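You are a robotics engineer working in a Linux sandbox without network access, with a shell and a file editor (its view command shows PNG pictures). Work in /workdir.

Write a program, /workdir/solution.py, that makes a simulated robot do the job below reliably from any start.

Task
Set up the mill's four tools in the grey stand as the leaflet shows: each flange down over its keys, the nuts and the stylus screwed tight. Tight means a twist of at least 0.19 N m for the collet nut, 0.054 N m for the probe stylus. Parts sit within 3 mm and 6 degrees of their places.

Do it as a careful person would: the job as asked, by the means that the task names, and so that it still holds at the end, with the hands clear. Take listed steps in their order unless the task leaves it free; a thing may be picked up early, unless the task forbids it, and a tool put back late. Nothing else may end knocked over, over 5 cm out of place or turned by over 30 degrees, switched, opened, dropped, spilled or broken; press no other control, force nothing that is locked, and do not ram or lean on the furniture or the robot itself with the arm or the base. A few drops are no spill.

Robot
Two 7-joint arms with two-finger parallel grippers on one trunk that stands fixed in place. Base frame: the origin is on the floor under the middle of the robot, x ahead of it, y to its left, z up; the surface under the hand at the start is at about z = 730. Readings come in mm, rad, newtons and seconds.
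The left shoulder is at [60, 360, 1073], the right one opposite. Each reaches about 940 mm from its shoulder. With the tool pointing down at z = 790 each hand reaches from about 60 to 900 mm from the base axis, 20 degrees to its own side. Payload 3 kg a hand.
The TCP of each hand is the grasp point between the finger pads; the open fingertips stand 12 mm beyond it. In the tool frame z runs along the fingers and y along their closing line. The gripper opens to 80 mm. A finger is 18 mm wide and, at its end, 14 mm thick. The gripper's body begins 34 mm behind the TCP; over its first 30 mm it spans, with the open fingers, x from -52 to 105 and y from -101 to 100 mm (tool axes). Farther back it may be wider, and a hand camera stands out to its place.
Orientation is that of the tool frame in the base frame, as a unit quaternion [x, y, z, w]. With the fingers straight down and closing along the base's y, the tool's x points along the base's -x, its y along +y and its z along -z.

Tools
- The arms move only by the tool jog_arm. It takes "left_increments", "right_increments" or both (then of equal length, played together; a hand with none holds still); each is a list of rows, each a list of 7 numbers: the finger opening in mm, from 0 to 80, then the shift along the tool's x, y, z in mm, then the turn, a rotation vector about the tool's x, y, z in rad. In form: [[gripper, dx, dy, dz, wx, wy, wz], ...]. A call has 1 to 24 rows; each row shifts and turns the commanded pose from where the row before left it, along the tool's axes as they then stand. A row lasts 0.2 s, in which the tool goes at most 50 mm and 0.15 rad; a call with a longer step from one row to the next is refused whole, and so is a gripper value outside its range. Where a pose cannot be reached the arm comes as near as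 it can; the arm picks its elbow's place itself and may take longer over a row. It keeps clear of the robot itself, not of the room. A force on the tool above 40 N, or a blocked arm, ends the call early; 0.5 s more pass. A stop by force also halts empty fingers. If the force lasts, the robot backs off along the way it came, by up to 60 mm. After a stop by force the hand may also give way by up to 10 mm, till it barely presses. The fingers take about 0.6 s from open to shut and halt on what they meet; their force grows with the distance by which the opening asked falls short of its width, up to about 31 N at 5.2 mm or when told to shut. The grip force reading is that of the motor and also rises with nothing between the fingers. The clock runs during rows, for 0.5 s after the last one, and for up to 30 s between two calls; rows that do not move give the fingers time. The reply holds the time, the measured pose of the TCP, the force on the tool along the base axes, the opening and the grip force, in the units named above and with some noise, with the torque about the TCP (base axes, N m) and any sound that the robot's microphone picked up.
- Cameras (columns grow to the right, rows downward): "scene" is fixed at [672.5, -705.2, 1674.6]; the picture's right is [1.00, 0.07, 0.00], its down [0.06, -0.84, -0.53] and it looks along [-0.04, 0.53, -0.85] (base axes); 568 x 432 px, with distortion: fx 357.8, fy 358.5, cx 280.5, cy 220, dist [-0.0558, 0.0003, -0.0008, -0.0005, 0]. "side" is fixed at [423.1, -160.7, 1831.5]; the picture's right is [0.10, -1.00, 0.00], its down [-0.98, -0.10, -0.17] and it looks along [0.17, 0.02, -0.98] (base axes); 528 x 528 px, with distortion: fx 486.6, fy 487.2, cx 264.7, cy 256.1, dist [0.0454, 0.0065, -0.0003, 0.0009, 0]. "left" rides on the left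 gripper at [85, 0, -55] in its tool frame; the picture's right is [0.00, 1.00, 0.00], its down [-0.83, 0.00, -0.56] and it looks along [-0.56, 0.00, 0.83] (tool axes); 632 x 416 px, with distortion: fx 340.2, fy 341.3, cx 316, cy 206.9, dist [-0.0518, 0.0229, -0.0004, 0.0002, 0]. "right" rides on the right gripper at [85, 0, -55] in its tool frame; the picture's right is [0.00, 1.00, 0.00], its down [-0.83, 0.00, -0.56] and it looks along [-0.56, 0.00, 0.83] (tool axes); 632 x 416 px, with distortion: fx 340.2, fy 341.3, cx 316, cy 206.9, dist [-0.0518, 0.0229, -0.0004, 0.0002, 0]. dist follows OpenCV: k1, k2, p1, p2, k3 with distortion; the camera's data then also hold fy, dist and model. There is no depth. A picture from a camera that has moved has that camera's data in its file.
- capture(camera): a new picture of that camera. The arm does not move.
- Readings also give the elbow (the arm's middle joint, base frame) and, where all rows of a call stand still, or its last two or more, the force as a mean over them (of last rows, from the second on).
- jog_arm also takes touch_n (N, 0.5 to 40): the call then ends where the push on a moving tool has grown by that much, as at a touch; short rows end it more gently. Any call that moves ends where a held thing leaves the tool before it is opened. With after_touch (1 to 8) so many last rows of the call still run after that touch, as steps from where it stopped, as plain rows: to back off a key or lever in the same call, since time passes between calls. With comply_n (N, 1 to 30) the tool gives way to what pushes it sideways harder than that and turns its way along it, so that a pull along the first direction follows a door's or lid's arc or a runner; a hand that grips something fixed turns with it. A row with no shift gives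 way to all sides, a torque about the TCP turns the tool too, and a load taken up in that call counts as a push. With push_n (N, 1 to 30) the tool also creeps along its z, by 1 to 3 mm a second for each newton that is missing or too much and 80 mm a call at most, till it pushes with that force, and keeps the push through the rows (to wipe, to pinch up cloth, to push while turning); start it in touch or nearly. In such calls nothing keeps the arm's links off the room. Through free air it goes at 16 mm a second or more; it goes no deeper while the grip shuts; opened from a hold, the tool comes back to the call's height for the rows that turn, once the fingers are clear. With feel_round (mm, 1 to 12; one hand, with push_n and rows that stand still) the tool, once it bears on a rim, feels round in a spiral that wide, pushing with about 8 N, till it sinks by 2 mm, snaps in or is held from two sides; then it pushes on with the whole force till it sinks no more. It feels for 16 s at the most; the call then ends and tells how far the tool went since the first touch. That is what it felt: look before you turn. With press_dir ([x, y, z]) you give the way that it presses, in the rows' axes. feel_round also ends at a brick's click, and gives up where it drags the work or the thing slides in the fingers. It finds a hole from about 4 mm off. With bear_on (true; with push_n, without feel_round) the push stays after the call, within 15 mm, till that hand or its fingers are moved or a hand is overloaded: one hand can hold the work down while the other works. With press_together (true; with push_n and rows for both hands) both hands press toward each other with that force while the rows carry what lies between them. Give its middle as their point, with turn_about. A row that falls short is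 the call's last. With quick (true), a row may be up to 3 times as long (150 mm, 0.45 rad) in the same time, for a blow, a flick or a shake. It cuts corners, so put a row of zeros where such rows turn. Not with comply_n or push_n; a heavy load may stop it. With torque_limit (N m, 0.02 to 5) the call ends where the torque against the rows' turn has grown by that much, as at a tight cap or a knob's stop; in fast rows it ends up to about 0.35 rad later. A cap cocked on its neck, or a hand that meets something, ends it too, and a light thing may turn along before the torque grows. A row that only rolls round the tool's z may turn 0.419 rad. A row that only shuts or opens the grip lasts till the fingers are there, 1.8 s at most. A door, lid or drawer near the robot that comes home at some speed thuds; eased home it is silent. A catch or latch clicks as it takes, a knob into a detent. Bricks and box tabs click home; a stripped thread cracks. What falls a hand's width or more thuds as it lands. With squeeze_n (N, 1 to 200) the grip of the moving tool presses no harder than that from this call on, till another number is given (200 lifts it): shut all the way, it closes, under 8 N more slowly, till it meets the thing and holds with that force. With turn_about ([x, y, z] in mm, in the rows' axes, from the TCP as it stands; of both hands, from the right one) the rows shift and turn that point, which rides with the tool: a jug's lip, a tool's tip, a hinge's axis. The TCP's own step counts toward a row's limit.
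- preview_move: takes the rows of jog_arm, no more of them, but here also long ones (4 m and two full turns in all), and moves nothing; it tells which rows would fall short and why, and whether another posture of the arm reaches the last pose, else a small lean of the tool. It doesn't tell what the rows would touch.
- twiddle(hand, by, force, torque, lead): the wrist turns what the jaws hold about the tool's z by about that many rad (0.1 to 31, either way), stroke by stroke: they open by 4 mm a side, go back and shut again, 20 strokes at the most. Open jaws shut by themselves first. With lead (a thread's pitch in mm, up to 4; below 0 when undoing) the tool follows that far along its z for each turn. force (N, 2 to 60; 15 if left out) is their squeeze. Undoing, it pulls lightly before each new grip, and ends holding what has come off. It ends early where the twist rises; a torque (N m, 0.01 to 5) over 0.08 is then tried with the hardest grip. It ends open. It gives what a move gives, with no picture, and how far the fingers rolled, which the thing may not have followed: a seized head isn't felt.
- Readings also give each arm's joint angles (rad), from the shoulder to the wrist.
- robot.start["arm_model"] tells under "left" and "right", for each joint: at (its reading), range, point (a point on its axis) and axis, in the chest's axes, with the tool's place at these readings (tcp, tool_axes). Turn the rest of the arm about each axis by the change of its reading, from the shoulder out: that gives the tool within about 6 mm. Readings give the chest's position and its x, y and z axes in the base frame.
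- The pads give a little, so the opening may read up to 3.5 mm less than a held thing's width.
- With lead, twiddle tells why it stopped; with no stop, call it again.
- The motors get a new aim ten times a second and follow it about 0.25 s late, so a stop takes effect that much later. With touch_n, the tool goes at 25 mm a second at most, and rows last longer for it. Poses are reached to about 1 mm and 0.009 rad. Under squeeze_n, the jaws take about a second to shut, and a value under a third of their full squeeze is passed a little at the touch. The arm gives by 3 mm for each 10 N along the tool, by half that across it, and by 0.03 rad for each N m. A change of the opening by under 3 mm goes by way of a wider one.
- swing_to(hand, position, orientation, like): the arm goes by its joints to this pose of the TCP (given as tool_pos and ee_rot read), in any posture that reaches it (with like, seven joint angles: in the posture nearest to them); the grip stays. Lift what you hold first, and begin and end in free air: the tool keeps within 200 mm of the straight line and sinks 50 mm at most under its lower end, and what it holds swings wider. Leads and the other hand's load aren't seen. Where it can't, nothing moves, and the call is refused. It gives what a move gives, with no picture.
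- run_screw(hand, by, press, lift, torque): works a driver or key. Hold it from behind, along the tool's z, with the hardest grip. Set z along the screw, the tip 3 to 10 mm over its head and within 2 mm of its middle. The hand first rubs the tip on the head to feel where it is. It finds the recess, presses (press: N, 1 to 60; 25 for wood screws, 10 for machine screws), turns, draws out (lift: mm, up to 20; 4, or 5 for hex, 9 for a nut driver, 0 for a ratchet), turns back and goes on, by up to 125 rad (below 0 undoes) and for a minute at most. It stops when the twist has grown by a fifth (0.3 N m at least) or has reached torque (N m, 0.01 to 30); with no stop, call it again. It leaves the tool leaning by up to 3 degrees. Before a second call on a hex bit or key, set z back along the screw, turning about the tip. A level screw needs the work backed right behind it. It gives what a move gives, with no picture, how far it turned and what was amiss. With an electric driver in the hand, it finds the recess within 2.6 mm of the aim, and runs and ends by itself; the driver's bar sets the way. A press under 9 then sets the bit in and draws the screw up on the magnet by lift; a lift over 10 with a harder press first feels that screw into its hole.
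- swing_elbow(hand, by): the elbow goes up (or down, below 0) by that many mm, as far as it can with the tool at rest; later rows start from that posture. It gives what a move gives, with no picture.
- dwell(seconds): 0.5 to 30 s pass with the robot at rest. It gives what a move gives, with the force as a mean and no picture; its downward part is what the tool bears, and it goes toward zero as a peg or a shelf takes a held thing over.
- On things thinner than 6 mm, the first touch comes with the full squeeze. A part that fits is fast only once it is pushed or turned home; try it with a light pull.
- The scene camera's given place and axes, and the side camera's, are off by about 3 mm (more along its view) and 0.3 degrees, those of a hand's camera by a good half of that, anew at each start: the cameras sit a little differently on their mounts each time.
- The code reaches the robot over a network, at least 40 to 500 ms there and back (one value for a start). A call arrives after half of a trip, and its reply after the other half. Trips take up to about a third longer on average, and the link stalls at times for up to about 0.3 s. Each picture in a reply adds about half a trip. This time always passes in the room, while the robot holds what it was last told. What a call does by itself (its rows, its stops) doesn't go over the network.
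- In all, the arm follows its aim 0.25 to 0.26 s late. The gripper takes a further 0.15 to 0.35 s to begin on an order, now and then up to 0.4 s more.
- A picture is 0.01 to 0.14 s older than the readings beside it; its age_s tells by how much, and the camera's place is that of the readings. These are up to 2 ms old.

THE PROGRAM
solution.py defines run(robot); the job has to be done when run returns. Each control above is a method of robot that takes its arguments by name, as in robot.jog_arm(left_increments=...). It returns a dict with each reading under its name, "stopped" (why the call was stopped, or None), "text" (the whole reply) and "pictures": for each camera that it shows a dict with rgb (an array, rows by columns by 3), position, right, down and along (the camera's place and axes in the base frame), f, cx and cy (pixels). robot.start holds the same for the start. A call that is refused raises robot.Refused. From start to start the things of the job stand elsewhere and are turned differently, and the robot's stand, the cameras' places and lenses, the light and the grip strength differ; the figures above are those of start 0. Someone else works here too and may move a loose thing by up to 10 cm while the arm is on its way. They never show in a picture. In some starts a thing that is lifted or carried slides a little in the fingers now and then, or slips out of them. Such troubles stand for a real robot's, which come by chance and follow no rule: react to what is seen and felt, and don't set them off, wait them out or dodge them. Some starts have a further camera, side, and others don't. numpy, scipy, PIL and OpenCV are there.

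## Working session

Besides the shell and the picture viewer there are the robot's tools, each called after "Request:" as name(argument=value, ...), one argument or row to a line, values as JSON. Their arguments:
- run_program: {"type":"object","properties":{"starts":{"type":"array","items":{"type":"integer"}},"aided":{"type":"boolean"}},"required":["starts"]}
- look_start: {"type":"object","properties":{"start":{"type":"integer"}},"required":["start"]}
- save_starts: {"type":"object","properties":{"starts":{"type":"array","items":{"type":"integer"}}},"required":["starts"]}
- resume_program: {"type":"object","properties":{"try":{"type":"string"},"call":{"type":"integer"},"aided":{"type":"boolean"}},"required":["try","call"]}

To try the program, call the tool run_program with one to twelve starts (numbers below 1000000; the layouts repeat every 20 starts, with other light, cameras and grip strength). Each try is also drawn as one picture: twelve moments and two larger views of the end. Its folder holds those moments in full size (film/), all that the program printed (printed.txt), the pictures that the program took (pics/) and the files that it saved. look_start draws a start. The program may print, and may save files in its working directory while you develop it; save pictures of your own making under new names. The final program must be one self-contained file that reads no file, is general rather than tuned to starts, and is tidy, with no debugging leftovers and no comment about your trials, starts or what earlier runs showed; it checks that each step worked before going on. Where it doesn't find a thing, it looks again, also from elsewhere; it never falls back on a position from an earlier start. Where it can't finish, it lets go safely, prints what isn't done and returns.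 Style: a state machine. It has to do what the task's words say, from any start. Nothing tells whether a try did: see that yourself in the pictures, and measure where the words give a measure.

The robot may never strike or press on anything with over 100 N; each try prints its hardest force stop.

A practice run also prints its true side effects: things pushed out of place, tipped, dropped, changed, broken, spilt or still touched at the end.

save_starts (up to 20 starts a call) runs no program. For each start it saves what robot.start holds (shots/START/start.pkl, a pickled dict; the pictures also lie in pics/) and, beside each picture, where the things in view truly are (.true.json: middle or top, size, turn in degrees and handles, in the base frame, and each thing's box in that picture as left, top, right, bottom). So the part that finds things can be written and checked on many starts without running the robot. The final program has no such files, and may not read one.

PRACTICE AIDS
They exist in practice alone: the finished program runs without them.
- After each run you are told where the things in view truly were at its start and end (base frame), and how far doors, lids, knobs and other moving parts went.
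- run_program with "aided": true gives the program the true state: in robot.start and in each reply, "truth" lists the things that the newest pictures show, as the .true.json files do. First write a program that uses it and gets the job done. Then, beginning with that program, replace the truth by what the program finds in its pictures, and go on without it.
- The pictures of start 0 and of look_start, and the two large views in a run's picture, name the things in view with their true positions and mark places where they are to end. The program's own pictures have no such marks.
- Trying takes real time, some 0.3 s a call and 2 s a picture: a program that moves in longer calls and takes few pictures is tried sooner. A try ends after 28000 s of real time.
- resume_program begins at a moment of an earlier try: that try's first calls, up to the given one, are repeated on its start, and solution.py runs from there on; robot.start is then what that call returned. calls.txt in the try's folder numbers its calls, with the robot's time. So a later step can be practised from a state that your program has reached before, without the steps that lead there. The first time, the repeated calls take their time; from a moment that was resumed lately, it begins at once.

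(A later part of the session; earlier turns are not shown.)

```bash
cd /workdir && cat src/f_*.py src/g_*.py
```

```text
# ---------------------------------------------------------------- the arm

class Trouble(Exception):
    """A step did not go as planned."""


class Dropped(Trouble):
    """The held part has left the fingers."""


def between(start, end, stride, turn=8.0):
    """Poses from just after `start` to `end`, at most `stride` mm and `turn` degrees apart."""
    shift, turns = end.place - start.place, np.subtract(end[1:], start[1:])
    angle = math.hypot(turns[0], turns[1], turns[2]) + 0.4 * min(abs(turns[0]), abs(turns[1])) * bool(start.roll or end.roll)
    count = max(1, math.ceil(max(np.linalg.norm(shift) / stride, angle / turn)))
    return [Pose(start.place + share * shift, *(start[1:] + share * turns)) for share in np.arange(1, count + 1) / count]


def rows_through(frame, poses, grip):
    rows = []
    for pose in poses:
        turn = Rotation.from_matrix(frame.axes @ pose.axes.T).as_rotvec()
        rows.append([round(float(value), 6) for value in (grip, *to_local(frame, pose.place), *turn)])
        frame = pose
    return rows


def yaw_range(place):
    """The yaws that the right wrist can take over this place."""
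    middle = bearing(place - SHOULDER) + 42
    return middle - 146, middle + 146


def turnable(yaws, place):
    low, high = yaw_range(place)
    return yaws[(low <= yaws) & (yaws <= high)]


class Arm:
    """One arm. `aim` is its commanded pose, which rows count from; `frame` is the measured one."""
    ROOMY = [0.1, -0.3, 0.1, 2.45, 0.03, 1.0, 0.2]      # joint angles
    STOPS = (("left the tool", "lost"), ("as much as was asked", "touch"), ("torque grew", "twist"))

    def __init__(self, robot, side):
        self.robot, self.side, self.reply = robot, side, robot.start
        self.grip, self.holding = 80.0, False
        self.aim, self.yaw = self.frame, 0.0

    def reading(self, name):
        return np.array(self.reply[f"{self.side}_{name}"], float)

    @property
    def frame(self):
        return Frame(self.reading("tool_pos"), Rotation.from_quat(self.reading("ee_rot")).as_matrix().T)

    @property
    def opening(self):
        return float(self.reading("opening"))

    @property
    def cramped(self):
        return "out of reach" in self.reply["text"]

    @property
    def pose(self):
        axes = self.aim.axes
        pitch, roll = np.degrees([math.atan2(-axes[0, 2], -axes[2, 2]), math.asin(axes[1, 2])]).round(6)
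        return Pose(self.aim.place, self.yaw + wrap(bearing(axes[1]) - 90 - self.yaw), pitch, roll)

    def jog(self, rows, **options):
        """Plays rows. Returns None, or why they ended early: lost, touch, twist or blocked."""
        self.reply = self.robot.jog_arm(**{f"{self.side}_increments": rows}, **options)
        if self.reply["stopped"] is None and not self.cramped:
            return None
        return next((name for words, name in self.STOPS if words in self.reply["text"]), "blocked")

    def play(self, poses, about=None, **options):
        """Goes through the poses, a row each. `about` is a tool-frame point that the rows only turn around."""
        for first in range(0, len(poses), 24):
            batch, start = poses[first:first + 24], self.aim
            rows = rows_through(start, batch, self.grip)
            if about is not None:
                rows = [[row[0], 0.0, 0.0, 0.0, *row[4:]] for row in rows]
                options["turn_about"] = [float(value) for value in about]
            stop = self.jog(rows, **options)
            self.aim, self.yaw = batch[-1], batch[-1].yaw
            if "push_n" in options:
                self.aim = self.aim._replace(place=self.frame.place)
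            if stop:
                now = self.frame
                self.aim, self.yaw = now, max(batch, key=lambda pose: (pose.axes * now.axes).sum()).yaw
                if stop == "touch":
                    way = [start] + batch
                    k = min(range(len(batch)), key=lambda k: np.linalg.norm(way[k].place + way[k + 1].place - 2 * now.place))
                    line = unit(way[k + 1].place - way[k].place)
                    self.aim = batch[k].shifted(line * ((now.place - batch[k].place) @ line))
            self.check_hold(stop)
            if stop:
                return stop
        return None

    def check_hold(self, stop):
        if self.holding and stop == "lost":
            self.jog([[0.0] * 7])
        if self.holding and self.opening < 2.5:
            self.holding = False
            raise Dropped("it slipped out of the fingers")

    def move(self, poses, **options):
        """As play, for a way that should be free."""
        stop = self.play(poses, **options)
        if stop:
            raise Trouble(f"the arm was stopped ({stop})")

    def feel(self, poses, force, stride=5.0):
        """Goes slowly by way of the poses. True if it touches something."""
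        way = [self.pose]
        for pose in poses:
            way += between(way[-1], pose, stride)
        stop = self.play(way[1:], touch_n=force)
        if stop not in (None, "touch"):
            raise Trouble(f"the arm was stopped ({stop})")
        return stop == "touch"

    def settle(self, pose):
        """Takes out the offset of the measured pose and goes to the given one; right only after a gentle, free move."""
        offset = self.frame.place - self.aim.place
        turn = Rotation.from_matrix(self.frame.axes.T @ self.aim.axes).as_rotvec()
        self.aim = Frame(self.aim.place + offset * (0.5 + 0.5 * ramp(np.abs(offset), 0.7, 1.5)),
                         self.aim.axes @ turned(turn * (0.3 + 0.7 * ramp(np.abs(turn), 0.005, 0.01))).T)
        self.move(between(self.pose, pose, 25))

    def approach(self, pose, force):
        """As feel, but ends exactly at the pose if the way is free."""
        if self.feel([pose], force):
            return True
        self.settle(pose)
        return False

    def swing_home(self):
        """Goes by the joints to a pose high over the bench, in a roomy posture."""
        self.reply = self.robot.swing_to(hand=self.side, position=[500, -300, 1100], orientation=[0, 1, 0, 0],
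                                         like=self.ROOMY)
        self.aim, self.yaw = self.frame, 0.0
        self.check_hold(None)

    def open(self, opening):
        self.grip, self.holding = float(min(opening, 80)), False
        self.jog([[self.grip] + [0.0] * 6])

    def shut(self, width):
        """Closes gently on a thing of that width, and then with the full force."""
        self.grip = 0.0
        if self.jog([[opening] + [0.0] * 6 for opening in (width + 3.0, width - 3.0, 0.0)]):
            self.jog([[0.0] * 7])
        self.holding = self.opening > 2.5

    def twist(self):
        """The torque about the vertical, averaged over a short rest."""
        readings = [self.reading("ft_torque")[2]]
        for _ in range(2):
            self.reply = self.robot.dwell(seconds=0.5)
            readings.append(self.reading("ft_torque")[2])
        return float(np.mean(readings))

    def can_reach(self, *poses):
        way = [self.pose]
        for pose in poses:
            way += between(way[-1], pose, 400, 60)
        try:
            reply = self.robot.preview_move(**{f"{self.side}_increments": rows_through(self.aim, way[1:], self.grip)})
        except self.robot.Refused:
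            return False
        return "fall short" not in reply["text"]

    def look(self, camera):
        return View(self.robot.capture(camera=self.side)["pictures"][self.side], camera, self.frame, self.opening)


# ---------------------------------------------------------------- plans

def taut(way):
    """The corners, after the first pose, of a string drawn tight over these evenly spaced poses."""
    heights = np.array([pose.place[2] for pose in way])
    excess = heights - np.linspace(heights[0], heights[-1], len(way))
    peak = excess.argmax()
    return taut(way[:peak + 1]) + taut(way[peak:]) if excess[peak] > 2 else way[-1:]


def route(start, goals, relief, opening, load=None):
    """The corners of the shortest way over the goals that keeps 15 mm above the relief, and on to the last goal."""
    corners = [start]
    for goal in goals:
        way = [relief.above(pose, opening, 15, load) for pose in corners[-1:] + between(corners[-1], goal, 8, 5)]
        corners += way[:1] + taut(way)
    return corners[1:] + goals[-1:]


def viewpoint(point, yaw, distance, pitch=0.0):
    """The pose from which the camera has the point in the middle of its picture."""
    pose = Pose(point, yaw, pitch)
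    return pose.shifted(-(CAMERA_PLACE + distance * CAMERA_AXIS) @ pose.axes)


def viewpoints(point, radius, relief, yaw, distance):
    """Two poses, the first near the given yaw, that show a thing from different sides."""
    roomy, options = relief.widened(12), []
    for turn in steps(*yaw_range(point), 15):
        for extra in range(0, 300, 15):
            pose = viewpoint(point, turn, distance + extra)
            if roomy.room(pose, 80) > 15:
                break
        blocked = relief.obstruction(point, radius, to_base(pose, CAMERA_PLACE))
        options.append((2 * extra + 1000 * bool(blocked) + 10 * blocked + 5000 * (not in_reach(pose.place, 25)), pose))
    first = min(options, key=lambda option: option[0] + abs(option[1].yaw - yaw))[1]
    others = [option for option in options if 70 < abs(option[1].yaw - first.yaw) < 150]
    return first, min(others, key=lambda option: option[0] + abs(option[1].yaw - first.yaw) + abs(option[1].yaw) / 4)[1]


class Hold(namedtuple("Hold", "foot axis slot")):
    """Where a held part is in the tool's frame; `slot` is the bearing of its slots less the hand's yaw."""

    @classmethod
    def of(cls, hand, foot, axis, slot=None):
        """The fingers centre the part and turn it square to their closing line, unless it lies along that."""
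        foot, axis = to_local(hand, foot), hand.axes @ axis
        if abs(axis[1]) > 0.99:
            return cls(foot, axis, slot)
        height, square = -foot @ axis, unit(axis * [1, 0, 1])
        return cls((foot + height * axis) * [1, 0, 1] - height * square, square, slot)

    @property
    def pitch(self):
        """The pitch of the hand that stands the part upright."""
        pitch = math.degrees(math.atan2(-self.axis[0], -self.axis[2]))
        return pitch if abs(pitch) > 1.5 else 0.0

    def pose(self, foot, yaw, pitch=None):
        pose = Pose(foot, yaw, self.pitch if pitch is None else pitch)
        return pose.shifted(-self.foot @ pose.axes)

    def swung(self, degrees):
        """The hold after the part has swung round the line between the pads."""
        pivot, turn = self.foot + self.axis * ((PAD - self.foot) @ self.axis), turned([0, math.radians(degrees), 0])
        return self._replace(foot=pivot + turn @ (self.foot - pivot), axis=turn @ self.axis)

    def skin(self, solid):
        return to_base(Frame(self.foot, frame_along(self.axis, (0, 1, 0))), solid.skin(3))


Grip = namedtuple("Grip", "merit pose opening width hold")


def attitude(pose):
    return round(pose.yaw / 25), round(pose.pitch / 10), round(pose.roll / 10)


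def visit(pose):
    """The way down to the pose and up again."""
    return pose.raised(60), pose, pose.raised(60)


def accessible(grip, relief, stand):
    """Whether the open hand can slide in under the stand's plate to this grip, if it has to."""
    outside = grip.pose.shifted(stand.way_out(grip.pose, hand_skin(round(grip.opening))))
    return all(relief.room(pose, grip.opening) > 0 for pose in between(grip.pose, outside, 4))


def pad_chord(hold, span, slack=0.0):
    """How much of that span of the part's axis lies between the pads, or within `slack` mm of them."""
    points = hold.foot + np.arange(*span, 0.5)[:, None] * hold.axis
    return 0.5 * np.sum((np.abs(points - PAD)[:, ::2] < 9 + slack).all(1))


def end_grips(part, relief, margin):
    """Grips from beyond the part's top, along its axis. They keep the fingers over a holder's slots or between them."""
    opening, axis = min(80, part.kind.width + 2 * margin + 3), part.axis
    yaws = bearing(axis) + 10 * np.arange(-45, 45) if part.slot is None else part.slot + 15 + 30 * np.arange(-18, 18)
    for yaw in turnable(yaws, part.foot):
        ahead, aside = -axis @ heading(yaw), -axis @ heading(yaw + 90)
        pitch, roll = np.degrees([math.atan2(ahead, math.hypot(aside, axis[2])), math.atan2(aside, axis[2])])
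        pose = Pose(part.at(part.kind.grip), yaw, pitch, roll)
        if -50 <= pitch <= 30 and abs(roll) < 30 and relief.room(pose, opening) > 0.5:
            hold = Hold.of(pose, part.foot, axis, None if part.slot is None else part.slot - yaw)
            yield Grip(-0.5 * abs(roll) - 0.005 * abs(yaw - 20), pose, opening, part.kind.width, hold)


def side_grips(part, relief, margin):
    """Grips across the part's body. A holder that is lifted like this swings down."""
    kind, heavy = part.kind, part.kind in HOLDERS
    yaws = turnable(bearing(part.axis) + 8 * np.arange(-60, 60), part.foot)
    for yaw, roll in grid(yaws, (0, -15, 15, -25, 25) if heavy else [0]):
        askew = abs(part.axis @ Pose(0, yaw, 0, roll).axes[1])
        opening = 80 if roll else min(80, kind.width + 2 * margin + 3)
        places = grid(np.arange(-55.0, 31.0, 5), steps(kind.body[0] + 3, kind.body[1] + 6 * (not heavy), 4))
        for pitch, height in places if askew < 0.15 else ():
            pose = Pose(part.at(height), yaw, pitch, roll)
            pose = pose.shifted(-5 * pose.axes[2])
            raised = max(0.0, 0.7 - relief.room(pose, opening))
            pose = pose.raised(raised)
            hold = Hold.of(pose, part.foot, part.axis)
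            chord = pad_chord(hold, kind.body)
            if chord >= 5 and (raised < 3 or not heavy):
                if heavy:
                    hold = Hold.of(pose._replace(roll=0.0), part.at(height) - height * UP, UP)
                merit = (min(chord, 12) - 30 * askew - 0.005 * abs(yaw - 20) - 0.03 * abs(pitch) - 0.1 * abs(roll)
                         - 0.08 * abs(hold.pitch) - (0.4 if heavy else 0.05) * abs(height - np.mean(kind.body)))
                yield Grip(merit, pose, opening, kind.width, hold)


def flange_grips(part, relief, margin):
    """Grips on the rim of a lying holder's flange, closing along its axis: good only for laying it somewhere else."""
    opening, lying = FLANGE_WIDTH + 2 * margin + 8, part.kind in HOLDERS and 60 < tilt(part.axis) < 120
    for yaw in turnable(bearing(part.axis) + 90 + 180 * np.arange(-3, 3), part.foot) if lying else ():
        roll = math.degrees(math.asin(part.axis[2] * np.sign(part.axis @ heading(yaw + 90))))
        for pitch in (-45.0, -30.0, -15.0, 0.0, 15.0, 30.0):
            pose = Pose(part.at(FLANGE_MIDDLE), yaw, pitch, roll)
            pose = pose.shifted(-36.5 * pose.axes[2])
            if relief.room(pose, opening) > 0.3:
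                merit = -0.1 * abs(abs(pitch) - 30) - 0.005 * abs(yaw - 20)      # it tends to rest with a slot on top
                yield Grip(merit, pose, opening, FLANGE_WIDTH, Hold.of(pose, part.foot, part.axis))


def rough_grips(part, relief, margin):
    """Grips anywhere on a lying part, which may turn it as they close: good only for laying it somewhere else."""
    solid = part.solid
    for yaw in turnable(bearing(part.axis) + 10 * np.arange(-45, 45), part.foot) if 45 < tilt(part.axis) < 135 else ():
        askew = abs(part.axis @ heading(yaw + 90))
        for pitch, height in grid((-55, -40, -20, 0, 15, 30), steps(2, solid.length - 2, solid.length / 12)):
            pose = Pose(part.at(height), yaw, pitch)
            pose = pose.shifted(-5 * pose.axes[2])
            pose = pose.raised(max(0.0, 0.7 - relief.room(pose, 80)))
            hold = Hold.of(pose, part.foot, part.axis)
            if pad_chord(hold, (0, solid.length), 2) >= 5:
                merit = min(pad_chord(hold, (0, solid.length)), 12) - 8 * askew - 0.03 * abs(pitch) - 12 * abs(height / solid.length - 0.5)
                yield Grip(merit, pose, 80, None, hold)


class Landing(namedtuple("Landing", "yaw last_yaw short")):
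    """The hand's yaw as it arrives and after turning the part, and by how much it stays too high."""

    @property
    def turns(self):
        return self.yaw != self.last_yaw


def shortfalls(relief, hold, foot, yaws, opening):
    """For each yaw: by how much the hand is kept from bringing the upright part's foot to this point."""
    return np.array([max(0.0, 1.8 - relief.room(hold.pose(foot, yaw), opening)) for yaw in yaws])


def sweep(relief, hold, foot, opening, allowed):
    """The widest turn that the hand can make round the upright part, at most `allowed` mm too high."""
    yaws = steps(*yaw_range(foot), 4)
    short = shortfalls(relief, hold, foot, yaws, opening)
    runs, count = ndimage.label(short <= allowed)
    best = max((runs == run for run in range(1, count + 1)), default=None,
               key=lambda run: np.ptp(yaws[run]) - 0.2 * abs(yaws[run].mean()))
    if best is None or np.ptp(yaws[best]) < 45:
        return None
    return Landing(yaws[best].max(), yaws[best].min(), short[best].max())


def landings(relief, kind, hold, centre, key_bearing, opening):
    """Up to three ways in which the hand can bring a part, held like this, to its place; the handiest first."""
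    foot, found = centre + kind.touch * UP, []
    if not (abs(hold.pitch) < 47 if kind.twist else -66 < hold.pitch < 92):
        return []
    if kind.twist:
        turn = sweep(relief, hold, foot, opening, 0.0)
        return [turn._replace(yaw=min(turn.yaw, turn.last_yaw + 120))] if turn else []
    yaws = steps(*yaw_range(centre), 10) if hold.slot is None else key_bearing - hold.slot + 180 * np.arange(-4, 5)
    yaws = turnable(yaws, centre)
    handy = bearing(centre - SHOULDER) + 180 * (hold.pitch < 0) if abs(hold.pitch) > 20 else 0.0
    short = shortfalls(relief, hold, foot, yaws, opening)
    for k in np.argsort(short + 0.02 * np.abs(yaws - handy)):
        if short[k] < min(12, kind.caught - kind.touch - 1) and all(abs(yaws[k] - other.yaw) > 35 for other in found):
            found.append(Landing(yaws[k], yaws[k], short[k]))
    return found[:3]


def screwing_holds(kind):
    """The grips for turning a part that stands on its thread, the handiest first."""
    for pitch in (0.0, -35.0, -40.0, 40.0):
        pose = Pose(UP * (kind.body[1] - 4 if pitch else kind.grip), 0.0, pitch)
        yield Hold.of(pose.shifted(-8 * pose.axes[2]) if pitch else pose, np.zeros(3), UP)


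def laying(relief, world, part, grip):
    """A pose that lays the gripped part on a free spot where it can be gripped well; None if there is none."""
    hold, opening, options = grip.hold, grip.opening, []
    pitch = grip.pose.pitch if hold.axis[1] else min((wrap(hold.pitch + side) for side in (-90, 90)), key=abs)
    load, middle = hold.skin(part.solid), hold.foot + hold.axis * part.solid.length / 2
    for pocket in (2, 3, 1) if -62 < pitch < 38 else ():
        spot = world.lane(world.stand.pocket(pocket), min(part.solid.length, 80))
        for yaw in steps(*yaw_range(spot), 15):
            pose = Pose(spot, yaw, float(np.clip(pitch, -55, 35)))
            pose = pose.shifted(-middle @ pose.axes)
            pose = pose.raised(-relief.room(pose, opening, load))
            fall = to_base(pose, load)[:, 2].min() - world.bench
            backward = hold.axis @ pose.axes @ world.stand.frame.axes[1]
            if fall < 10:
                options.append((fall - 4 * abs(backward) + 2 * backward, fall, pose))
    for _, fall, pose in sorted(options, key=lambda option: option[0]):
        laid = Part(part.kind)
        laid.foot, laid.axis = to_base(pose, hold.foot) - fall * UP, hold.axis @ pose.axes
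        if any(-66 < later.hold.pitch < 82 and not later.pose.roll for later in side_grips(laid, relief, 4)):
            return pose
    return None
```

```bash
cd /workdir && cat src/h_*.py; cat debug.py | head -120
```

```text
# ---------------------------------------------------------------- the state machine

ATTEMPTS = 30      # at one step of the leaflet
PROBES = np.concatenate([radius * heading(np.arange(count) * 360.0 / count)
                         for radius, count in ((0.0, 1), (1.2, 6), (2.4, 10), (3.6, 14))])


class Job:
    """Each state does one thing, checks it, and returns the next state."""

    def __init__(self, robot):
        self.robot, self.arm, self.camera, self.world = robot, Arm(robot, "right"), Camera(), World()
        self.steps, self.undone = list(LEAFLET), []
        self.references, self.leads, self.tried, self.misses = [], [], [], []
        self.part = self.grip = self.hold = self.landing = self.resting_pose = None
        self.attempts = 0

    def run(self):
        state = self.survey
        while state:
            try:
                state = state()
            except (Trouble, self.robot.Refused) as trouble:
                print(f"Trouble in {state.__name__}{f' ({self.part.kind.name})' if self.part else ''}: {trouble}")
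                state = self.finish if state == self.give_up or not self.part else self.recover

    # ---- moving and looking

    @property
    def load(self):
        return self.hold.skin(self.part.solid) if self.arm.holding else None

    def surroundings(self, margin):
        """The relief of everything that is not in the hand."""
        return self.world.relief(without=self.part if self.arm.holding else None).widened(margin)

    def travel(self, *goals, stride=45):
        """Goes to the last pose by way of the others, as low as is safe."""
        arm, poses = self.arm, [self.arm.pose]
        opening = arm.opening if arm.holding else arm.grip
        for corner in route(arm.pose, list(goals), self.surroundings(12), opening, self.load):
            if np.linalg.norm(corner.place - poses[-1].place) > 0.01 or corner[1:] != poses[-1][1:]:
                poses += between(poses[-1], corner, stride)
        arm.move(poses[1:])

    def lower(self, pose, slack):
        """Brings the open hand down to the pose, gently, and at most `slack` mm short of it."""
        arm = self.arm
        outside = pose.shifted(self.world.stand.way_out(pose, hand_skin(round(arm.grip))))
        above = self.surroundings(12).above(outside, arm.grip, 3)
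        self.travel(above.raised(15))
        met = arm.approach(above, 6) or arm.feel([outside, pose], 6, stride=4)
        if met and np.linalg.norm(arm.pose.place - pose.place) > slack:
            raise Trouble("the fingers met something")

    def emerge(self):
        """Draws the hand and what it holds out from under the stand's plate. True if it was there."""
        arm, points = self.arm, hand_skin(round(self.arm.opening))
        shift = self.world.stand.way_out(arm.pose, np.r_[points, self.load] if arm.holding else points)
        if shift.any():
            arm.feel([arm.pose.shifted(shift).raised(3)], 22)
        return shift.any()

    def unwind(self):
        """Rises high over the bench, backing off first if need be, and takes up a roomy posture."""
        arm = self.arm
        for back in (0, 80):
            pose = arm.pose.shifted(-back * arm.pose.axes[2])
            high = pose.raised(max(0.0, self.world.bench + 330 - pose.place[2]))
            if not arm.play(between(arm.pose, pose, 30) + between(pose, high, 30)):
                break
        arm.swing_home()

    def take(self, width):
        """Closes the fingers on something of that width; with None, of any width."""
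        arm = self.arm
        arm.shut(width or self.part.kind.width)
        if not arm.holding or width and not -4 < arm.opening - width < 1.5:
            arm.holding = False
            raise Trouble("the fingers did not close on it")

    def let_go(self, opening):
        """Opens the fingers and rises until they have room to open fully. What clings to them is twisted off."""
        arm = self.arm
        arm.open(opening)
        self.hold = None
        self.emerge()
        released, clear = arm.pose, self.surroundings(12).above(arm.pose.raised(10), 80, 10)
        if not in_reach(clear.place, 15):
            clear = clear.shifted(40 * unit(SHOULDER - clear.place))
        arm.play(between(arm.pose, clear, 25))
        for turn in (15, -15):
            if arm.reading("force")[2] < -5:
                arm.feel([released], 8)
                arm.feel([arm.pose._replace(yaw=released.yaw + turn)], 15)
                arm.play(between(arm.pose, clear, 25))
        arm.grip = 80.0

    def look_from(self, pose):
        self.travel(pose)
        return self.arm.look(self.camera)

    def inspect(self, point, radius, distance=155):
        """Two close pictures of a thing, from different sides."""
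        poses = viewpoints(point, radius, self.world.relief(), self.arm.pose.yaw, distance)
        return [self.look_from(pose) for pose in poses]

    # ---- getting to know the bench

    def survey(self):
        left, world = Arm(self.robot, "left"), self.world
        left.move(between(left.pose, Pose(np.array([450.0, 480.0, 1100.0]), 0.0, 0.0), 45))
        for spots in (((600, -480), (600, -180), (590, 90)), ((480, 150), (480, -200), (480, -650), (720, -350))):
            for x, y in spots:
                pose = Pose(np.array([x, y, 1100.0]), 0.0, -20.0)
                self.arm.move(between(self.arm.pose, pose, 45))
                self.references.append((pose, self.arm.look(self.camera)))
            views = [view for _, view in self.references]
            self.camera.balance(views)
            self.camera.align(views)
            if all([find_fixture(fixture, views, world.bench) for fixture in (world.stand, world.rack, world.tray)]):
                world.stand.face(views)
                return self.calibrate
        raise Trouble("the stand, the rack or the tray was not found")

    def calibrate(self):
        """Feels the height of the stand, then fits the stand and the camera's mount to pictures from all sides."""
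        arm, world, stand = self.arm, self.world, self.world.stand
        spot = Pose(to_base(stand.frame, np.array([0, -28, 12])), bearing(stand.frame.axes[1]), 0.0)
        arm.grip = 0.0
        arm.move(between(arm.pose, spot.raised(200), 45) + between(spot.raised(200), spot.raised(25), 45))
        if not arm.feel([spot.raised(-20)], 4, stride=2.5):
            raise Trouble("the stand's top was not felt")
        world.rest_on(arm.frame.place[2] - 12.4 - stand.height)
        arm.grip = 80.0
        views = [view for _, view in self.references]
        views += [self.look_from(viewpoint(stand.frame.place, yaw, 195)) for yaw in steps(*yaw_range(spot.place), 100)]
        self.camera.align(views)
        fit = fit_edges(stand.outline, stand.frame, views, (5, 5, 0, 0, 0, 0.05), (3, 3, 3, 0.01, 0.01, 0.01),
                        (8, 6, 4, 3, 2, 2, 1.5, 1.5))
        if fit.support < 0.6:
            raise Trouble("the stand does not look as it should")
        stand.frame, self.camera.mount = fit.frame, fit.mount
        for fixture in (world.rack, world.tray):
            find_fixture(fixture, views, world.bench)
        return self.take_stock

    def take_stock(self):
        """Notes the parts that stand in the rack and the tray."""
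        world = self.world
        for yaw in (60.0, -15.0):
            pose = viewpoint(world.tray.frame.place + 20 * UP, yaw, 240, -10.0)
            self.references.append((pose, self.look_from(pose)))
        for kind in sorted({part.kind for part in world.parts}, key=lambda kind: (-kind.solid.radius, kind.name)):
            found = self.at_home(kind, [view for _, view in self.references])
            for part in (part for part in world.parts if part.kind is kind):
                for sighting in found:
                    if part.foot is None and sighting.score > FAINT and not world.taken(sighting, part):
                        part.seen_as(sighting)
        world.holes = [circle_edges(part.at(part.kind.sink), part.solid.radius + 2, 3).points
                       for part in world.parts if part.kind.sink and part.foot is not None]
        return self.choose

    def at_home(self, kind, views):
        """Sightings of such a part standing in its rack or tray, in pictures taken from the reference poses."""
        fixture = self.world.home(kind)
        spans = [steps(-half, half, 2.5) for half in fixture.half - 8]
        centres = to_base(fixture.frame, grid(*spans, [kind.solid.length / 2 - kind.sink]))
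        return sightings(kind.solid, centres, UP, kind.sink - 1, views[:-2] if kind in HOLDERS else views[-2:], STANDING, 8)

    # ---- finding the next part

    def choose(self):
        if not self.steps:
            return self.finish
        kind, pocket = self.steps.pop(0)
        goal = self.world.stand.pocket(pocket)
        self.part = min((part for part in self.world.parts if part.kind is kind and part.pocket is None),
                        key=lambda part: np.inf if part.foot is None else np.linalg.norm(part.foot - goal))
        self.part.pocket, self.attempts, self.leads, self.tried, self.misses = pocket, 0, [], [], []
        return self.search if self.part.foot is None else self.locate

    def locate(self):
        """Takes a close look where the part is thought to be."""
        part = self.part
        views = self.inspect(part.middle, part.solid.radius)
        sighting = self.world.close_look(part, views)
        if sighting is None:
            self.misses.append(part.foot)
            self.attempts += 0.5
            return self.follow_lead if self.leads else self.search
        part.seen_as(sighting)
        if part.kind in HOLDERS and tilt(part.axis) < 6:
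            part.slot = slot_bearing(part.foot, views)
        self.leads = []
        return self.judge

    def search(self):
        """Takes the survey's pictures again, and hunts for the part wherever they have changed."""
        part, world = self.part, self.world
        self.attempts += 3
        if self.attempts > ATTEMPTS:
            return self.give_up
        part.foot = None
        views = [self.look_from(pose) for pose, _ in self.references]
        found = [sighting for sighting in self.at_home(part.kind, views) if sighting.score > FAINT]
        for view, (_, earlier) in zip(views, self.references):
            world.heed_news(view, earlier, part)
        found += world.leads(part, views) + [self.in_place()]
        self.leads = []
        for sighting in sorted(found, key=self.promise, reverse=True):
            if not world.taken(sighting, part) and all(np.linalg.norm(sighting.foot - lead.foot) > 25 for lead in self.leads):
                self.leads.append(sighting)
        del self.leads[5:]
        return self.follow_lead

    def promise(self, lead):
        """The lead's score, less for each time that the hand has been there in vain."""
        misses = sum(np.linalg.norm(foot - lead.foot) < 20 for foot in self.misses)
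        return lead.score * 0.8 ** (misses + len(self.tried_at(lead.foot, 20)))

    def follow_lead(self):
        self.part.seen_as(self.leads.pop(0))
        return self.locate

    def in_place(self):
        """The part as it would stand if it had just been put in its place."""
        kind = self.part.kind
        return Sighting(LIKELY, self.world.centre(self.part.pocket) + kind.touch * UP, UP, kind.hidden - 1)

    def tried_at(self, foot, radius):
        """The hand's poses in this step's earlier grips on a part that was seen about here."""
        return [pose for earlier, pose in self.tried if np.linalg.norm(earlier - foot) < radius]

    def judge(self):
        """Decides from the part's pose what is left to do with it."""
        part, kind = self.part, self.part.kind
        if self.world.seated(part, part) and (part.tight or not kind.twist):
            part.placed = True
            return self.choose
        self.attempts += 1
        if self.attempts > ATTEMPTS:
            return self.give_up
        on_thread = kind.twist and self.world.excess(part, part) < kind.touch - kind.seat + 2
        return self.screw if on_thread else self.grasp

    # ---- bringing it to its place

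    def landings(self, relief, kind, hold, opening):
        stand = self.world.stand.frame
        return landings(relief, kind, hold, self.world.centre(self.part.pocket), bearing(stand.axes[0]), opening)

    def reachable(self, plans, hold, *way):
        """The first of these landings that the arm can reach by way of those poses, with some room to spare."""
        kind, centre = self.part.kind, self.world.centre(self.part.pocket)
        feet = centre + np.outer([kind.mouth + 70, kind.touch - 15, kind.mouth + 70], UP)
        return next((plan for plan in plans if self.arm.can_reach(*way, *(hold.pose(foot, plan.yaw) for foot in feet))), None)

    def grips(self, style):
        """The grips of that style: the roomy ones first, those tried here later, and those tried twice not at all."""
        relief, tried = self.world.relief_round(self.part), [attitude(pose) for pose in self.tried_at(self.part.foot, 4)]
        for margin in (7, 4, 1.5):
            wide = relief.widened(margin)
            grips = [(tried.count(attitude(grip.pose)), grip) for grip in style(self.part, wide, margin)]
            for tries, grip in sorted(grips, key=lambda pair: 4 * pair[0] - pair[1].merit):
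                if tries < 2 and accessible(grip, wide, self.world.stand):
                    yield grip

    def direct_grip(self, style, kind):
        """A grip from which the part can go to its place, and the landing for it."""
        others, plans, unreachable = self.world.relief(without=self.part).widened(2), {}, set()
        for grip in self.grips(style):
            hold = grip.hold
            alike = (round(hold.pitch), *np.rint(hold.foot), hold.slot, grip.opening)
            if alike not in plans:
                plans[alike] = self.landings(others, kind, hold, grip.opening)
            if plans[alike] and attitude(grip.pose) not in unreachable:
                if plan := self.reachable(plans[alike], hold, *visit(grip.pose)):
                    return grip, plan, grip.pose
                unreachable.add(attitude(grip.pose))
        return None

    def interim_grip(self, style):
        """A grip from which the part can be laid handier, and the pose that does so."""
        others, useless = self.world.relief(without=self.part).widened(8), set()
        for grip in self.grips(style):
            if (attitude(grip.pose), round(grip.hold.pitch)) not in useless:
                spot = laying(others, self.world, self.part, grip)
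                if spot and self.arm.can_reach(*visit(grip.pose), spot):
                    return grip, None, spot
                useless.add((attitude(grip.pose), round(grip.hold.pitch)))
        return None

    def plan_grip(self):
        kind = self.part.kind
        plan = (self.direct_grip(end_grips, kind) or self.direct_grip(side_grips, kind)
< truncated lines 299-355 >
... self.hold.axis)[None],
                            self.hold.axis @ view.hand.axes, [view], -1, 0.7)[0]
        for sighting in sightings(solid, centres, axes, -1, [view], LOOSE if len(swings) > 1 else HELD, 4)[:1]:
            hold = Hold.of(view.hand, sighting.foot, sighting.axis, self.hold.slot)
            if sighting.score > max(FAINT, 1.2 * expected) and np.linalg.norm(hold.foot - self.hold.foot) > 2:
                self.hold = hold

    def height(self):
        """How high the held part's foot is over the stand."""
        return to_base(self.arm.frame, self.hold.foot)[2] - self.world.stand.frame.place[2]

    def insert(self):
        """Lowers the part into its place, feeling round for the opening if it lands on the rim."""
        arm, kind, yaw = self.arm, self.part.kind, self.landing.yaw
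        centre = self.world.centre(self.part.pocket)
        entry = self.hold.pose(centre + (kind.mouth + 4) * UP, yaw)
        if not arm.approach(entry.raised(arm.pose.place[2] - entry.place[2] - 8), 5):
            arm.approach(entry, 5)
        scale = 4 if kind in HOLDERS else 1
        for shift in scale * PROBES:
            foot = centre + shift + (kind.touch + self.landing.short - 5) * UP
            goal = Pose(foot - self.hold.foot @ arm.frame.axes, yaw, self.hold.pitch)
            arm.move([goal.raised(arm.pose.place[2] - goal.place[2])])
            arm.feel([goal], 4 + 2 * (kind in HOLDERS), stride=3.5)
            if self.height() > kind.touch + self.landing.short + 4 and not shift.any():
                self.check_hold()
            if self.entered(centre + shift):
                break
            arm.move(between(arm.pose, arm.pose.raised(2 + 2 * scale), 10))
        else:
            raise Trouble("it does not go in")
        self.part.seen_as(self.in_place())
        if self.landing.turns:
            return self.screw
        self.let_go(self.grip.opening)
        return self.locate

    def entered(self, centre):
        """Works the part home from where it has touched. False if it stands on the rim instead."""
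        arm, kind = self.arm, self.part.kind
        if self.landing.turns:
            if self.height() < kind.mouth + 2.5:
                self.turn_pressing(self.landing.last_yaw, 8, 2.5)
                if self.height() < kind.mouth - 2 or arm.feel([arm.pose.raised(3)], 4, stride=1.5):
                    return True
                arm.move(between(arm.pose, self.hold.pose(centre + (kind.mouth + 2) * UP, self.landing.yaw), 10))
            return False
        for swing in (-4, 4, 0) if kind in HOLDERS and self.hold.slot is not None else ():
            if kind.seat + 2.5 < self.height() < kind.seat + 12:
                self.turn_pressing(self.landing.yaw + swing, 0.9, 5)
        return self.height() < kind.caught

    def turn_pressing(self, yaw, pace, force):
        """Turns the held part round its axis while pressing it down."""
        arm = self.arm
        foot = to_base(arm.aim, self.hold.foot)
        arm.play([self.hold.pose(foot, turn) for turn in steps(arm.pose.yaw, yaw, pace)[1:]], about=self.hold.foot,
                 push_n=force, press_dir=[float(value) for value in -self.hold.axis])

    def set_down(self):
        """Puts the part where it was taken from, or on a free spot."""
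        arm, part, pose, self.resting_pose = self.arm, self.part, self.resting_pose, None
        self.travel(self.surroundings(3).above(pose, arm.opening, 15, self.load))
        arm.feel([pose.raised(-1)], 4)
        if pose is not self.grip.pose:
            part.seen_as(Sighting(0.0, to_base(pose, self.hold.foot), self.hold.axis @ pose.axes, -1))
        self.let_go(self.grip.opening)
        return self.locate

    # ---- screwing

    def plan_strokes(self, opening):
        part, kind = self.part, self.part.kind
        foot = self.world.centre(part.pocket) + kind.seat * UP
        relief = self.world.relief(without=part).widened(2)
        for hold in screwing_holds(kind):
            for allowed in (1, 3.5, 6):
                plan = sweep(relief, hold, foot, opening, allowed)
                if plan and self.arm.can_reach(hold.pose(foot, plan.yaw), hold.pose(foot, plan.last_yaw)):
                    return hold, foot + plan.short * UP, plan
        raise Trouble("there is no room to turn it")

    def screw(self):
        """Turns the part stroke by stroke until it is tight."""
        arm, part, kind = self.arm, self.part, self.part.kind
        opening, self.hold = kind.width + 11, None
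        arm.open(opening)
        hold, foot, plan = self.plan_strokes(opening)
        start, about, pace = hold.pose(foot, plan.yaw), hold.foot if hold.pitch else None, 8 if hold.pitch else 17
        self.lower(start, 2)
        for _ in range(math.ceil(7 * 360 / (plan.yaw - plan.last_yaw))):
            arm.settle(start)
            self.take(kind.width)
            stroke = [hold.pose(foot, yaw) for yaw in steps(plan.yaw, plan.last_yaw, pace)[1:]]
            if arm.play(stroke, about, torque_limit=max(0.1, kind.twist)):
                part.tight = self.tighten(hold, foot, plan.last_yaw)
            if part.tight:
                part.foot = foot - plan.short * UP
                self.let_go(opening)
                return self.locate
            arm.open(opening)
            arm.move([hold.pose(foot, yaw) for yaw in steps(arm.pose.yaw, plan.yaw, pace)])
        raise Trouble("it does not get tight")

    def tighten(self, hold, foot, last_yaw):
        """Turns on in small steps. True once the part has twice borne a third more twist than is asked."""
        arm, wanted, borne = self.arm, 1.35 * self.part.kind.twist, 0
        for yaw in np.arange(arm.pose.yaw - 3, max(last_yaw, arm.pose.yaw - 65), -3):
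            arm.move([hold.pose(foot, yaw)])
            borne += arm.reading("ft_torque")[2] > 0.7 * wanted and arm.twist() > wanted
            if borne == 2 or arm.reading("ft_torque")[2] > 2 * wanted + 0.05:
                return True
        return False

    # ---- mishaps, and the end

    def recover(self):
        """Puts down what is held, frees the hand, and looks for the part where it is likeliest to be."""
        arm, part = self.arm, self.part
        self.attempts += 1
        if self.attempts > ATTEMPTS:
            return self.give_up
        near_place = self.hold and np.linalg.norm((arm.frame.place - self.in_place().foot)[:2]) < 40
        if arm.holding and self.hold and not (near_place and self.height() < part.kind.caught):
            if arm.cramped:
                self.unwind()
            if self.resting_pose:
                return self.set_down
            arm.feel([arm.pose.raised(-350)], 4)
        next_state = self.search if part.foot is None or len(self.tried_at(part.foot, 4)) > 1 else self.locate
        if near_place:
            part.seen_as(self.in_place())
            next_state = self.locate
        elif self.hold and np.linalg.norm((arm.frame.place - self.grip.pose.place)[:2]) > 30:
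            next_state = self.search
        self.let_go(max(arm.grip, arm.opening + 10))
        self.unwind()
        return next_state

    def give_up(self):
        """Leaves this step, and those that build on it, undone."""
        pocket = self.part.pocket
        self.undone += [(self.part.kind, pocket)] + [step for step in self.steps if step[1] == pocket]
        self.steps = [step for step in self.steps if step[1] != pocket]
        if self.arm.holding and self.hold:
            self.arm.feel([self.arm.pose.raised(-250)], 4)
        self.let_go(self.arm.opening + 10)
        return self.choose

    def finish(self):
        arm = self.arm
        arm.open(max(arm.grip, arm.opening + 8))
        arm.play(between(arm.pose, arm.pose.raised(max(10.0, self.world.bench + 300 - arm.pose.place[2])), 30))
        for kind, pocket in self.undone + self.steps:
            print(f"Not done: the {kind.name} of pocket {pocket + 1}")
        return None


def run(robot):
    Job(robot).run()


# ======== debug
import json as _json, pickle as _pickle, time as _time, traceback as _tb
np.set_printoptions(suppress=True, linewidth=220, precision=1)
_LOG=[];_CALLS=[];_PICS=[]
_NAMES={'chuck':'chuck','probe':'touch probe','red collet':'large','green collet':'medium','blue collet':'small','end mill':'end mill','chamfer mill':'chamfer','drill':'drill','nut':'nut','stylus':'stylus'}
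def _log(*a):
    _LOG.append(' '.join(str(x) for x in a))
class _Proxy:
    def __init__(s,r): s._r=r;s.start=r.start;s.Refused=r.Refused;s.clock=0;s.truth=[];s.n=0;s.last=r.start
    def __getattr__(s,name):
        f=getattr(s._r,name)
        def call(**k):
            try: r=f(**k)
            except s._r.Refused as e:
                _log('   REFUSED',name,e);_CALLS.append((name,k,str(e)));raise
            s.n+=1
            c=dict(r);c['pictures']={n:{a:b for a,b in p.items() if a!='rgb'} for n,p in (r.get('pictures') or {}).items()}
            _CALLS.append((name,k,c));s.clock=r.get('clock',s.clock)
            if 'right_tool_pos' in r: s.last=r
            if name=='capture':
                s.truth=r.get('truth') or []
                _PICS.append(dict(name=str(len(_PICS)),tool=list(map(float,s.last['right_tool_pos'])),rot=list(map(float,s.last['right_ee_rot'])),opening=s.last['right_opening'],truth=s.truth))
                _log('   %6.1f #%d picture %d'%(s.clock,s.n,len(_PICS)-1))
            elif name=='preview_move':
                if 'fall short' in r['text']: _log('   preview',r['text'][:200].replace('\n',' | '))
            elif 'left_increments' not in k:
                ex=[l[:110] for l in r['text'].split('\n') if not l.startswith(('clock','left_','right_','chest','left joints','right joints','stops so far','truth'))]
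                A=Rotation.from_quat(r['right_ee_rot']).as_matrix().T
                _log('   %6.1f #%d'%(s.clock,s.n),len(k.get('right_increments',[])),{a:b for a,b in k.items() if a not in('right_increments','turn_about','press_dir')} or '',np.array(r['right_tool_pos']),'yaw %.0f p %.0f'%(bearing(A[1])-90,math.degrees(math.atan2(-A[0,2],-A[2,2])))+(' r %.0f'%math.degrees(math.asin(A[1,2])) if abs(A[1,2])>0.03 else ''),'F',r['right_force'],'Tz',r['right_ft_torque'][2],'op',r['right_opening'],'j7',r['right_joint angles'][6],ex or '')
            return r
        return call
def _wrap(name,after=None):
    f=getattr(Job,name)
    @functools.wraps(f)
    def g(s,*a,**k):
        if not after: _log('%6.1f #%d STATE'%(s.robot.clock,s.robot.n),name,s.part and (s.part.kind.name,s.part.pocket),'att',s.attempts)
        if name in('choose','locate','grasp','search','screw') and not s.arm.holding: _snap(s,name)
        t=_time.process_time()
        try: r=f(s,*a,**k)
        except Exception as e:
            if not after: _log('  TROUBLE',repr(e))
            raise
        if after: after(s,r,*a)
        if _time.process_time()-t>5: _log('  cpu',name,round(_time.process_time()-t,1))
        return r
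    setattr(Job,name,g)
_SNAPS=[];_REFS=[]
def _plain(v):
    return (type(v).__name__,[_plain(x) for x in v]) if isinstance(v,tuple) and hasattr(v,'_fields') else ('',v)
def _unplain(v): return globals()[v[0]](*[_unplain(x) for x in v[1]]) if v[0] else v[1]
def _snap(s,name):
    W=s.world
    if not _REFS: _REFS.extend((tuple(p),{k:_plain(x) for k,x in vars(v).items() if k not in('camera','cache','heeded')}) for p,v in s.references)
    _SNAPS.append(_pickle.dumps(dict(state=name,clock=s.robot.clock,camera=vars(s.camera),holes=W.holes,bench=W.bench,fx=[tuple(f.frame) for f in(W.stand,W.rack,W.tray)],
        parts=[{k:v for k,v in vars(p).items() if k not in('kind','solid')} for p in W.parts],steps=[LEAFLET.index(x) for x in s.steps],
        part=s.part and W.parts.index(s.part),leads=[tuple(l) for l in s.leads],arm=(_plain(s.arm.aim),s.arm.yaw,s.arm.grip))))
def _restore(s,path,clock,state=None):
    refs,snaps=_pickle.load(open(path+'/snaps.pkl','rb'));snaps=[_pickle.loads(x) for x in snaps]
    d=[x for x in snaps if abs(x['clock']-clock)<0.06 and state in(None,x['state'])][0];W=s.world
    vars(s.camera).update(d['camera']);W.bench=d['bench'];W.holes=d.get('holes',[])
    for f,x in zip((W.stand,W.rack,W.tray),d['fx']): f.frame=Frame(*x)
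    for p,x in zip(W.parts,d['parts']): vars(p).update(x)
    s.steps=[LEAFLET[i] for i in d['steps']];s.part=None if d['part'] is None else W.parts[d['part']];s.leads=[Sighting(*l) for l in d['leads']]
    s.arm.aim,s.arm.yaw,s.arm.grip=_unplain(d['arm'][0]),*d['arm'][1:]
    for p,x in refs:
        v=View.__new__(View);vars(v).update({k:_unplain(y) for k,y in x.items()});v.camera=s.camera;v.cache={};v.heeded=np.ones(v.clear.shape,np.float32);s.references.append((Pose(*p),v))
    return getattr(s,d['state'])
def _true(s,c):
    T=[x for x in s.robot.truth if _NAMES[s.part.kind.name] in x['name']]
    if not T: return ''
    x=min(T,key=lambda x:np.linalg.norm(np.array(x['centre'])-c));return 'TRUE %s yaw %s tilt %s z %s'%(x['centre'],x['yaw'],x['tilt'],x['foot_top_z'])
def _seen(s,r,*a):
    p=s.part;c=p.at(p.solid.length/2);_log('  SEEN',r,'centre',c,'foot z %.1f tilt %.1f bearing %.0f'%(p.foot[2],tilt(p.axis),bearing(p.axis)),'slot',p.slot,_true(s,c))
def _held(s,r):
    f=to_base(s.arm.frame,s.hold.foot);c=f+s.hold.axis@s.arm.frame.axes*s.part.solid.length/2;_log('  HELD',s.hold.foot,'pitch %.1f'%s.hold.pitch,'foot',f,'centre',c,_true(s,c))
for _n in 'survey calibrate take_stock choose locate search judge grasp lift carry insert set_down screw straighten follow_lead recover give_up finish'.split():
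    if hasattr(Job,_n): _wrap(_n)
_wrap('locate',lambda s,r:_seen(s,'%s %.2f'%(r.__name__,_LAST[0].score if _LAST[0] else 0)));_wrap('check_hold',lambda s,r,*a:_held(s,r))
_LAST=[None];_cl0=World.close_look
def _cl(s,p,v): _LAST[0]=_cl0(s,p,v);return _LAST[0]
World.close_look=_cl
_wrap('plan_grip',lambda s,r:_log('  GRIP',r[0].pose,'op',r[0].opening,'merit %.1f'%r[0].merit,'hold',r[0].hold,r[1],'' if r[1] else r[2]))
_wrap('plan_strokes',lambda s,r,*a:_log('  STROKES',r))
_wrap('entered',lambda s,r,c:_log('  entered',r,c,'height %.1f'%s.height()))
_wrap('calibrate',lambda s,r:_log('  CAL bench %.1f'%s.world.bench,[f.frame.place for f in s.world.fixtures],s.camera.mount*[1,1,1,1e3,1e3,1e3],s.camera.offset))
_wrap('take_stock',lambda s,r:_log('  STOCK',[(p.kind.name,p.foot) for p in s.world.parts]))
_wrap('search',lambda s,r:_log('  LEADS',s.part.foot,[(round(l.score,2),l.foot+l.axis*s.part.solid.length/2,round(tilt(l.axis))) for l in s.leads]))
def run(robot):
    P=_Proxy(robot);J=Job(P)
    try: _MAIN(J)
    except Exception: _log(_tb.format_exc());print(_tb.format_exc())
    finally:
        print('clock',P.clock,'calls',P.n,'pictures',len(_PICS))
        open('log.txt','w').write('\n'.join(_LOG)+'\n');_json.dump(_PICS,open('log.json','w'))
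        _pickle.dump((_REFS,_SNAPS),open('snaps.pkl','wb'))
        _pickle.dump(({k:v for k,v in robot.start.items() if k!='pictures'},_CALLS),open('calls.pkl','wb'))
def _MAIN(J): J.run()
```

Request:
resume_program(
  try="022_start48",
  call=167,
  aided=true,
)

```text
start 48: the program ran to its end; ended at 495 s after 65 calls; force stops 1, the hardest at 40 N; side effects: none; picture: runs/023_start48/film.png
truly, at the start (base frame, mm): collet chuck middle [559.0, 173.0, 808.0], turned -65.0 degrees; large collet middle [547.0, -512.0, 763.0], turned -90.0 degrees; end mill middle [667.0, -446.0, 771.0], turned -90.0 degrees; collet chuck middle [559.0, 91.0, 808.0], turned -125.0 degrees; medium collet middle [547.0, -570.0, 763.0], turned -90.0 degrees; chamfer mill middle [667.0, -490.0, 769.0], turned -90.0 degrees; collet chuck middle [641.0, 91.0, 808.0], turned -30.0 degrees; small collet middle [547.0, -454.0, 763.0], turned -90.0 degrees; twist drill middle [667.0, -534.0, 774.0], turned -90.0 degrees; touch probe middle [641.0, 173.0, 818.0], turned -75.0 degrees; collet nut middle [610.0, -445.0, 766.0], turned -90.0 degrees; collet nut middle [602.0, -513.0, 766.0], turned -89.0 degrees; collet nut middle [614.0, -574.0, 766.0], turned -80.0 degrees; probe stylus middle [667.0, -578.0, 771.0], turned -90.0 degrees; toe strap middle [581.0, 433.0, 737.0], turned 3.0 degrees; leaflet middle [946.0, -111.0, 863.0], turned -97.0 degrees
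truly, at the end (base frame, mm): collet chuck middle [670.0, -230.0, 808.0], turned -91.0 degrees; large collet middle [547.0, -512.0, 763.0], turned -90.0 degrees; end mill middle [667.0, -446.0, 771.0], turned -90.0 degrees; collet chuck middle [670.0, -149.0, 808.0], turned -90.0 degrees; medium collet middle [547.0, -570.0, 763.0], turned -90.0 degrees; chamfer mill middle [667.0, -490.0, 769.0], turned -90.0 degrees; collet chuck middle [670.0, -67.0, 808.0], turned -89.0 degrees; small collet middle [547.0, -454.0, 763.0], turned -90.0 degrees; twist drill middle [667.0, -534.0, 774.0], turned -90.0 degrees; touch probe middle [670.0, -313.0, 818.0], turned -90.0 degrees; collet nut middle [610.0, -445.0, 766.0], turned -90.0 degrees; collet nut middle [602.0, -513.0, 766.0], turned -89.0 degrees; collet nut middle [614.0, -574.0, 766.0], turned -80.0 degrees; probe stylus middle [667.0, -578.0, 771.0], turned -90.0 degrees; toe strap middle [581.0, 505.0, 737.0], turned -2.0 degrees; toe strap middle [581.0, 433.0, 737.0], turned 3.0 degrees
clock 495.1 calls 65 pictures 8
```

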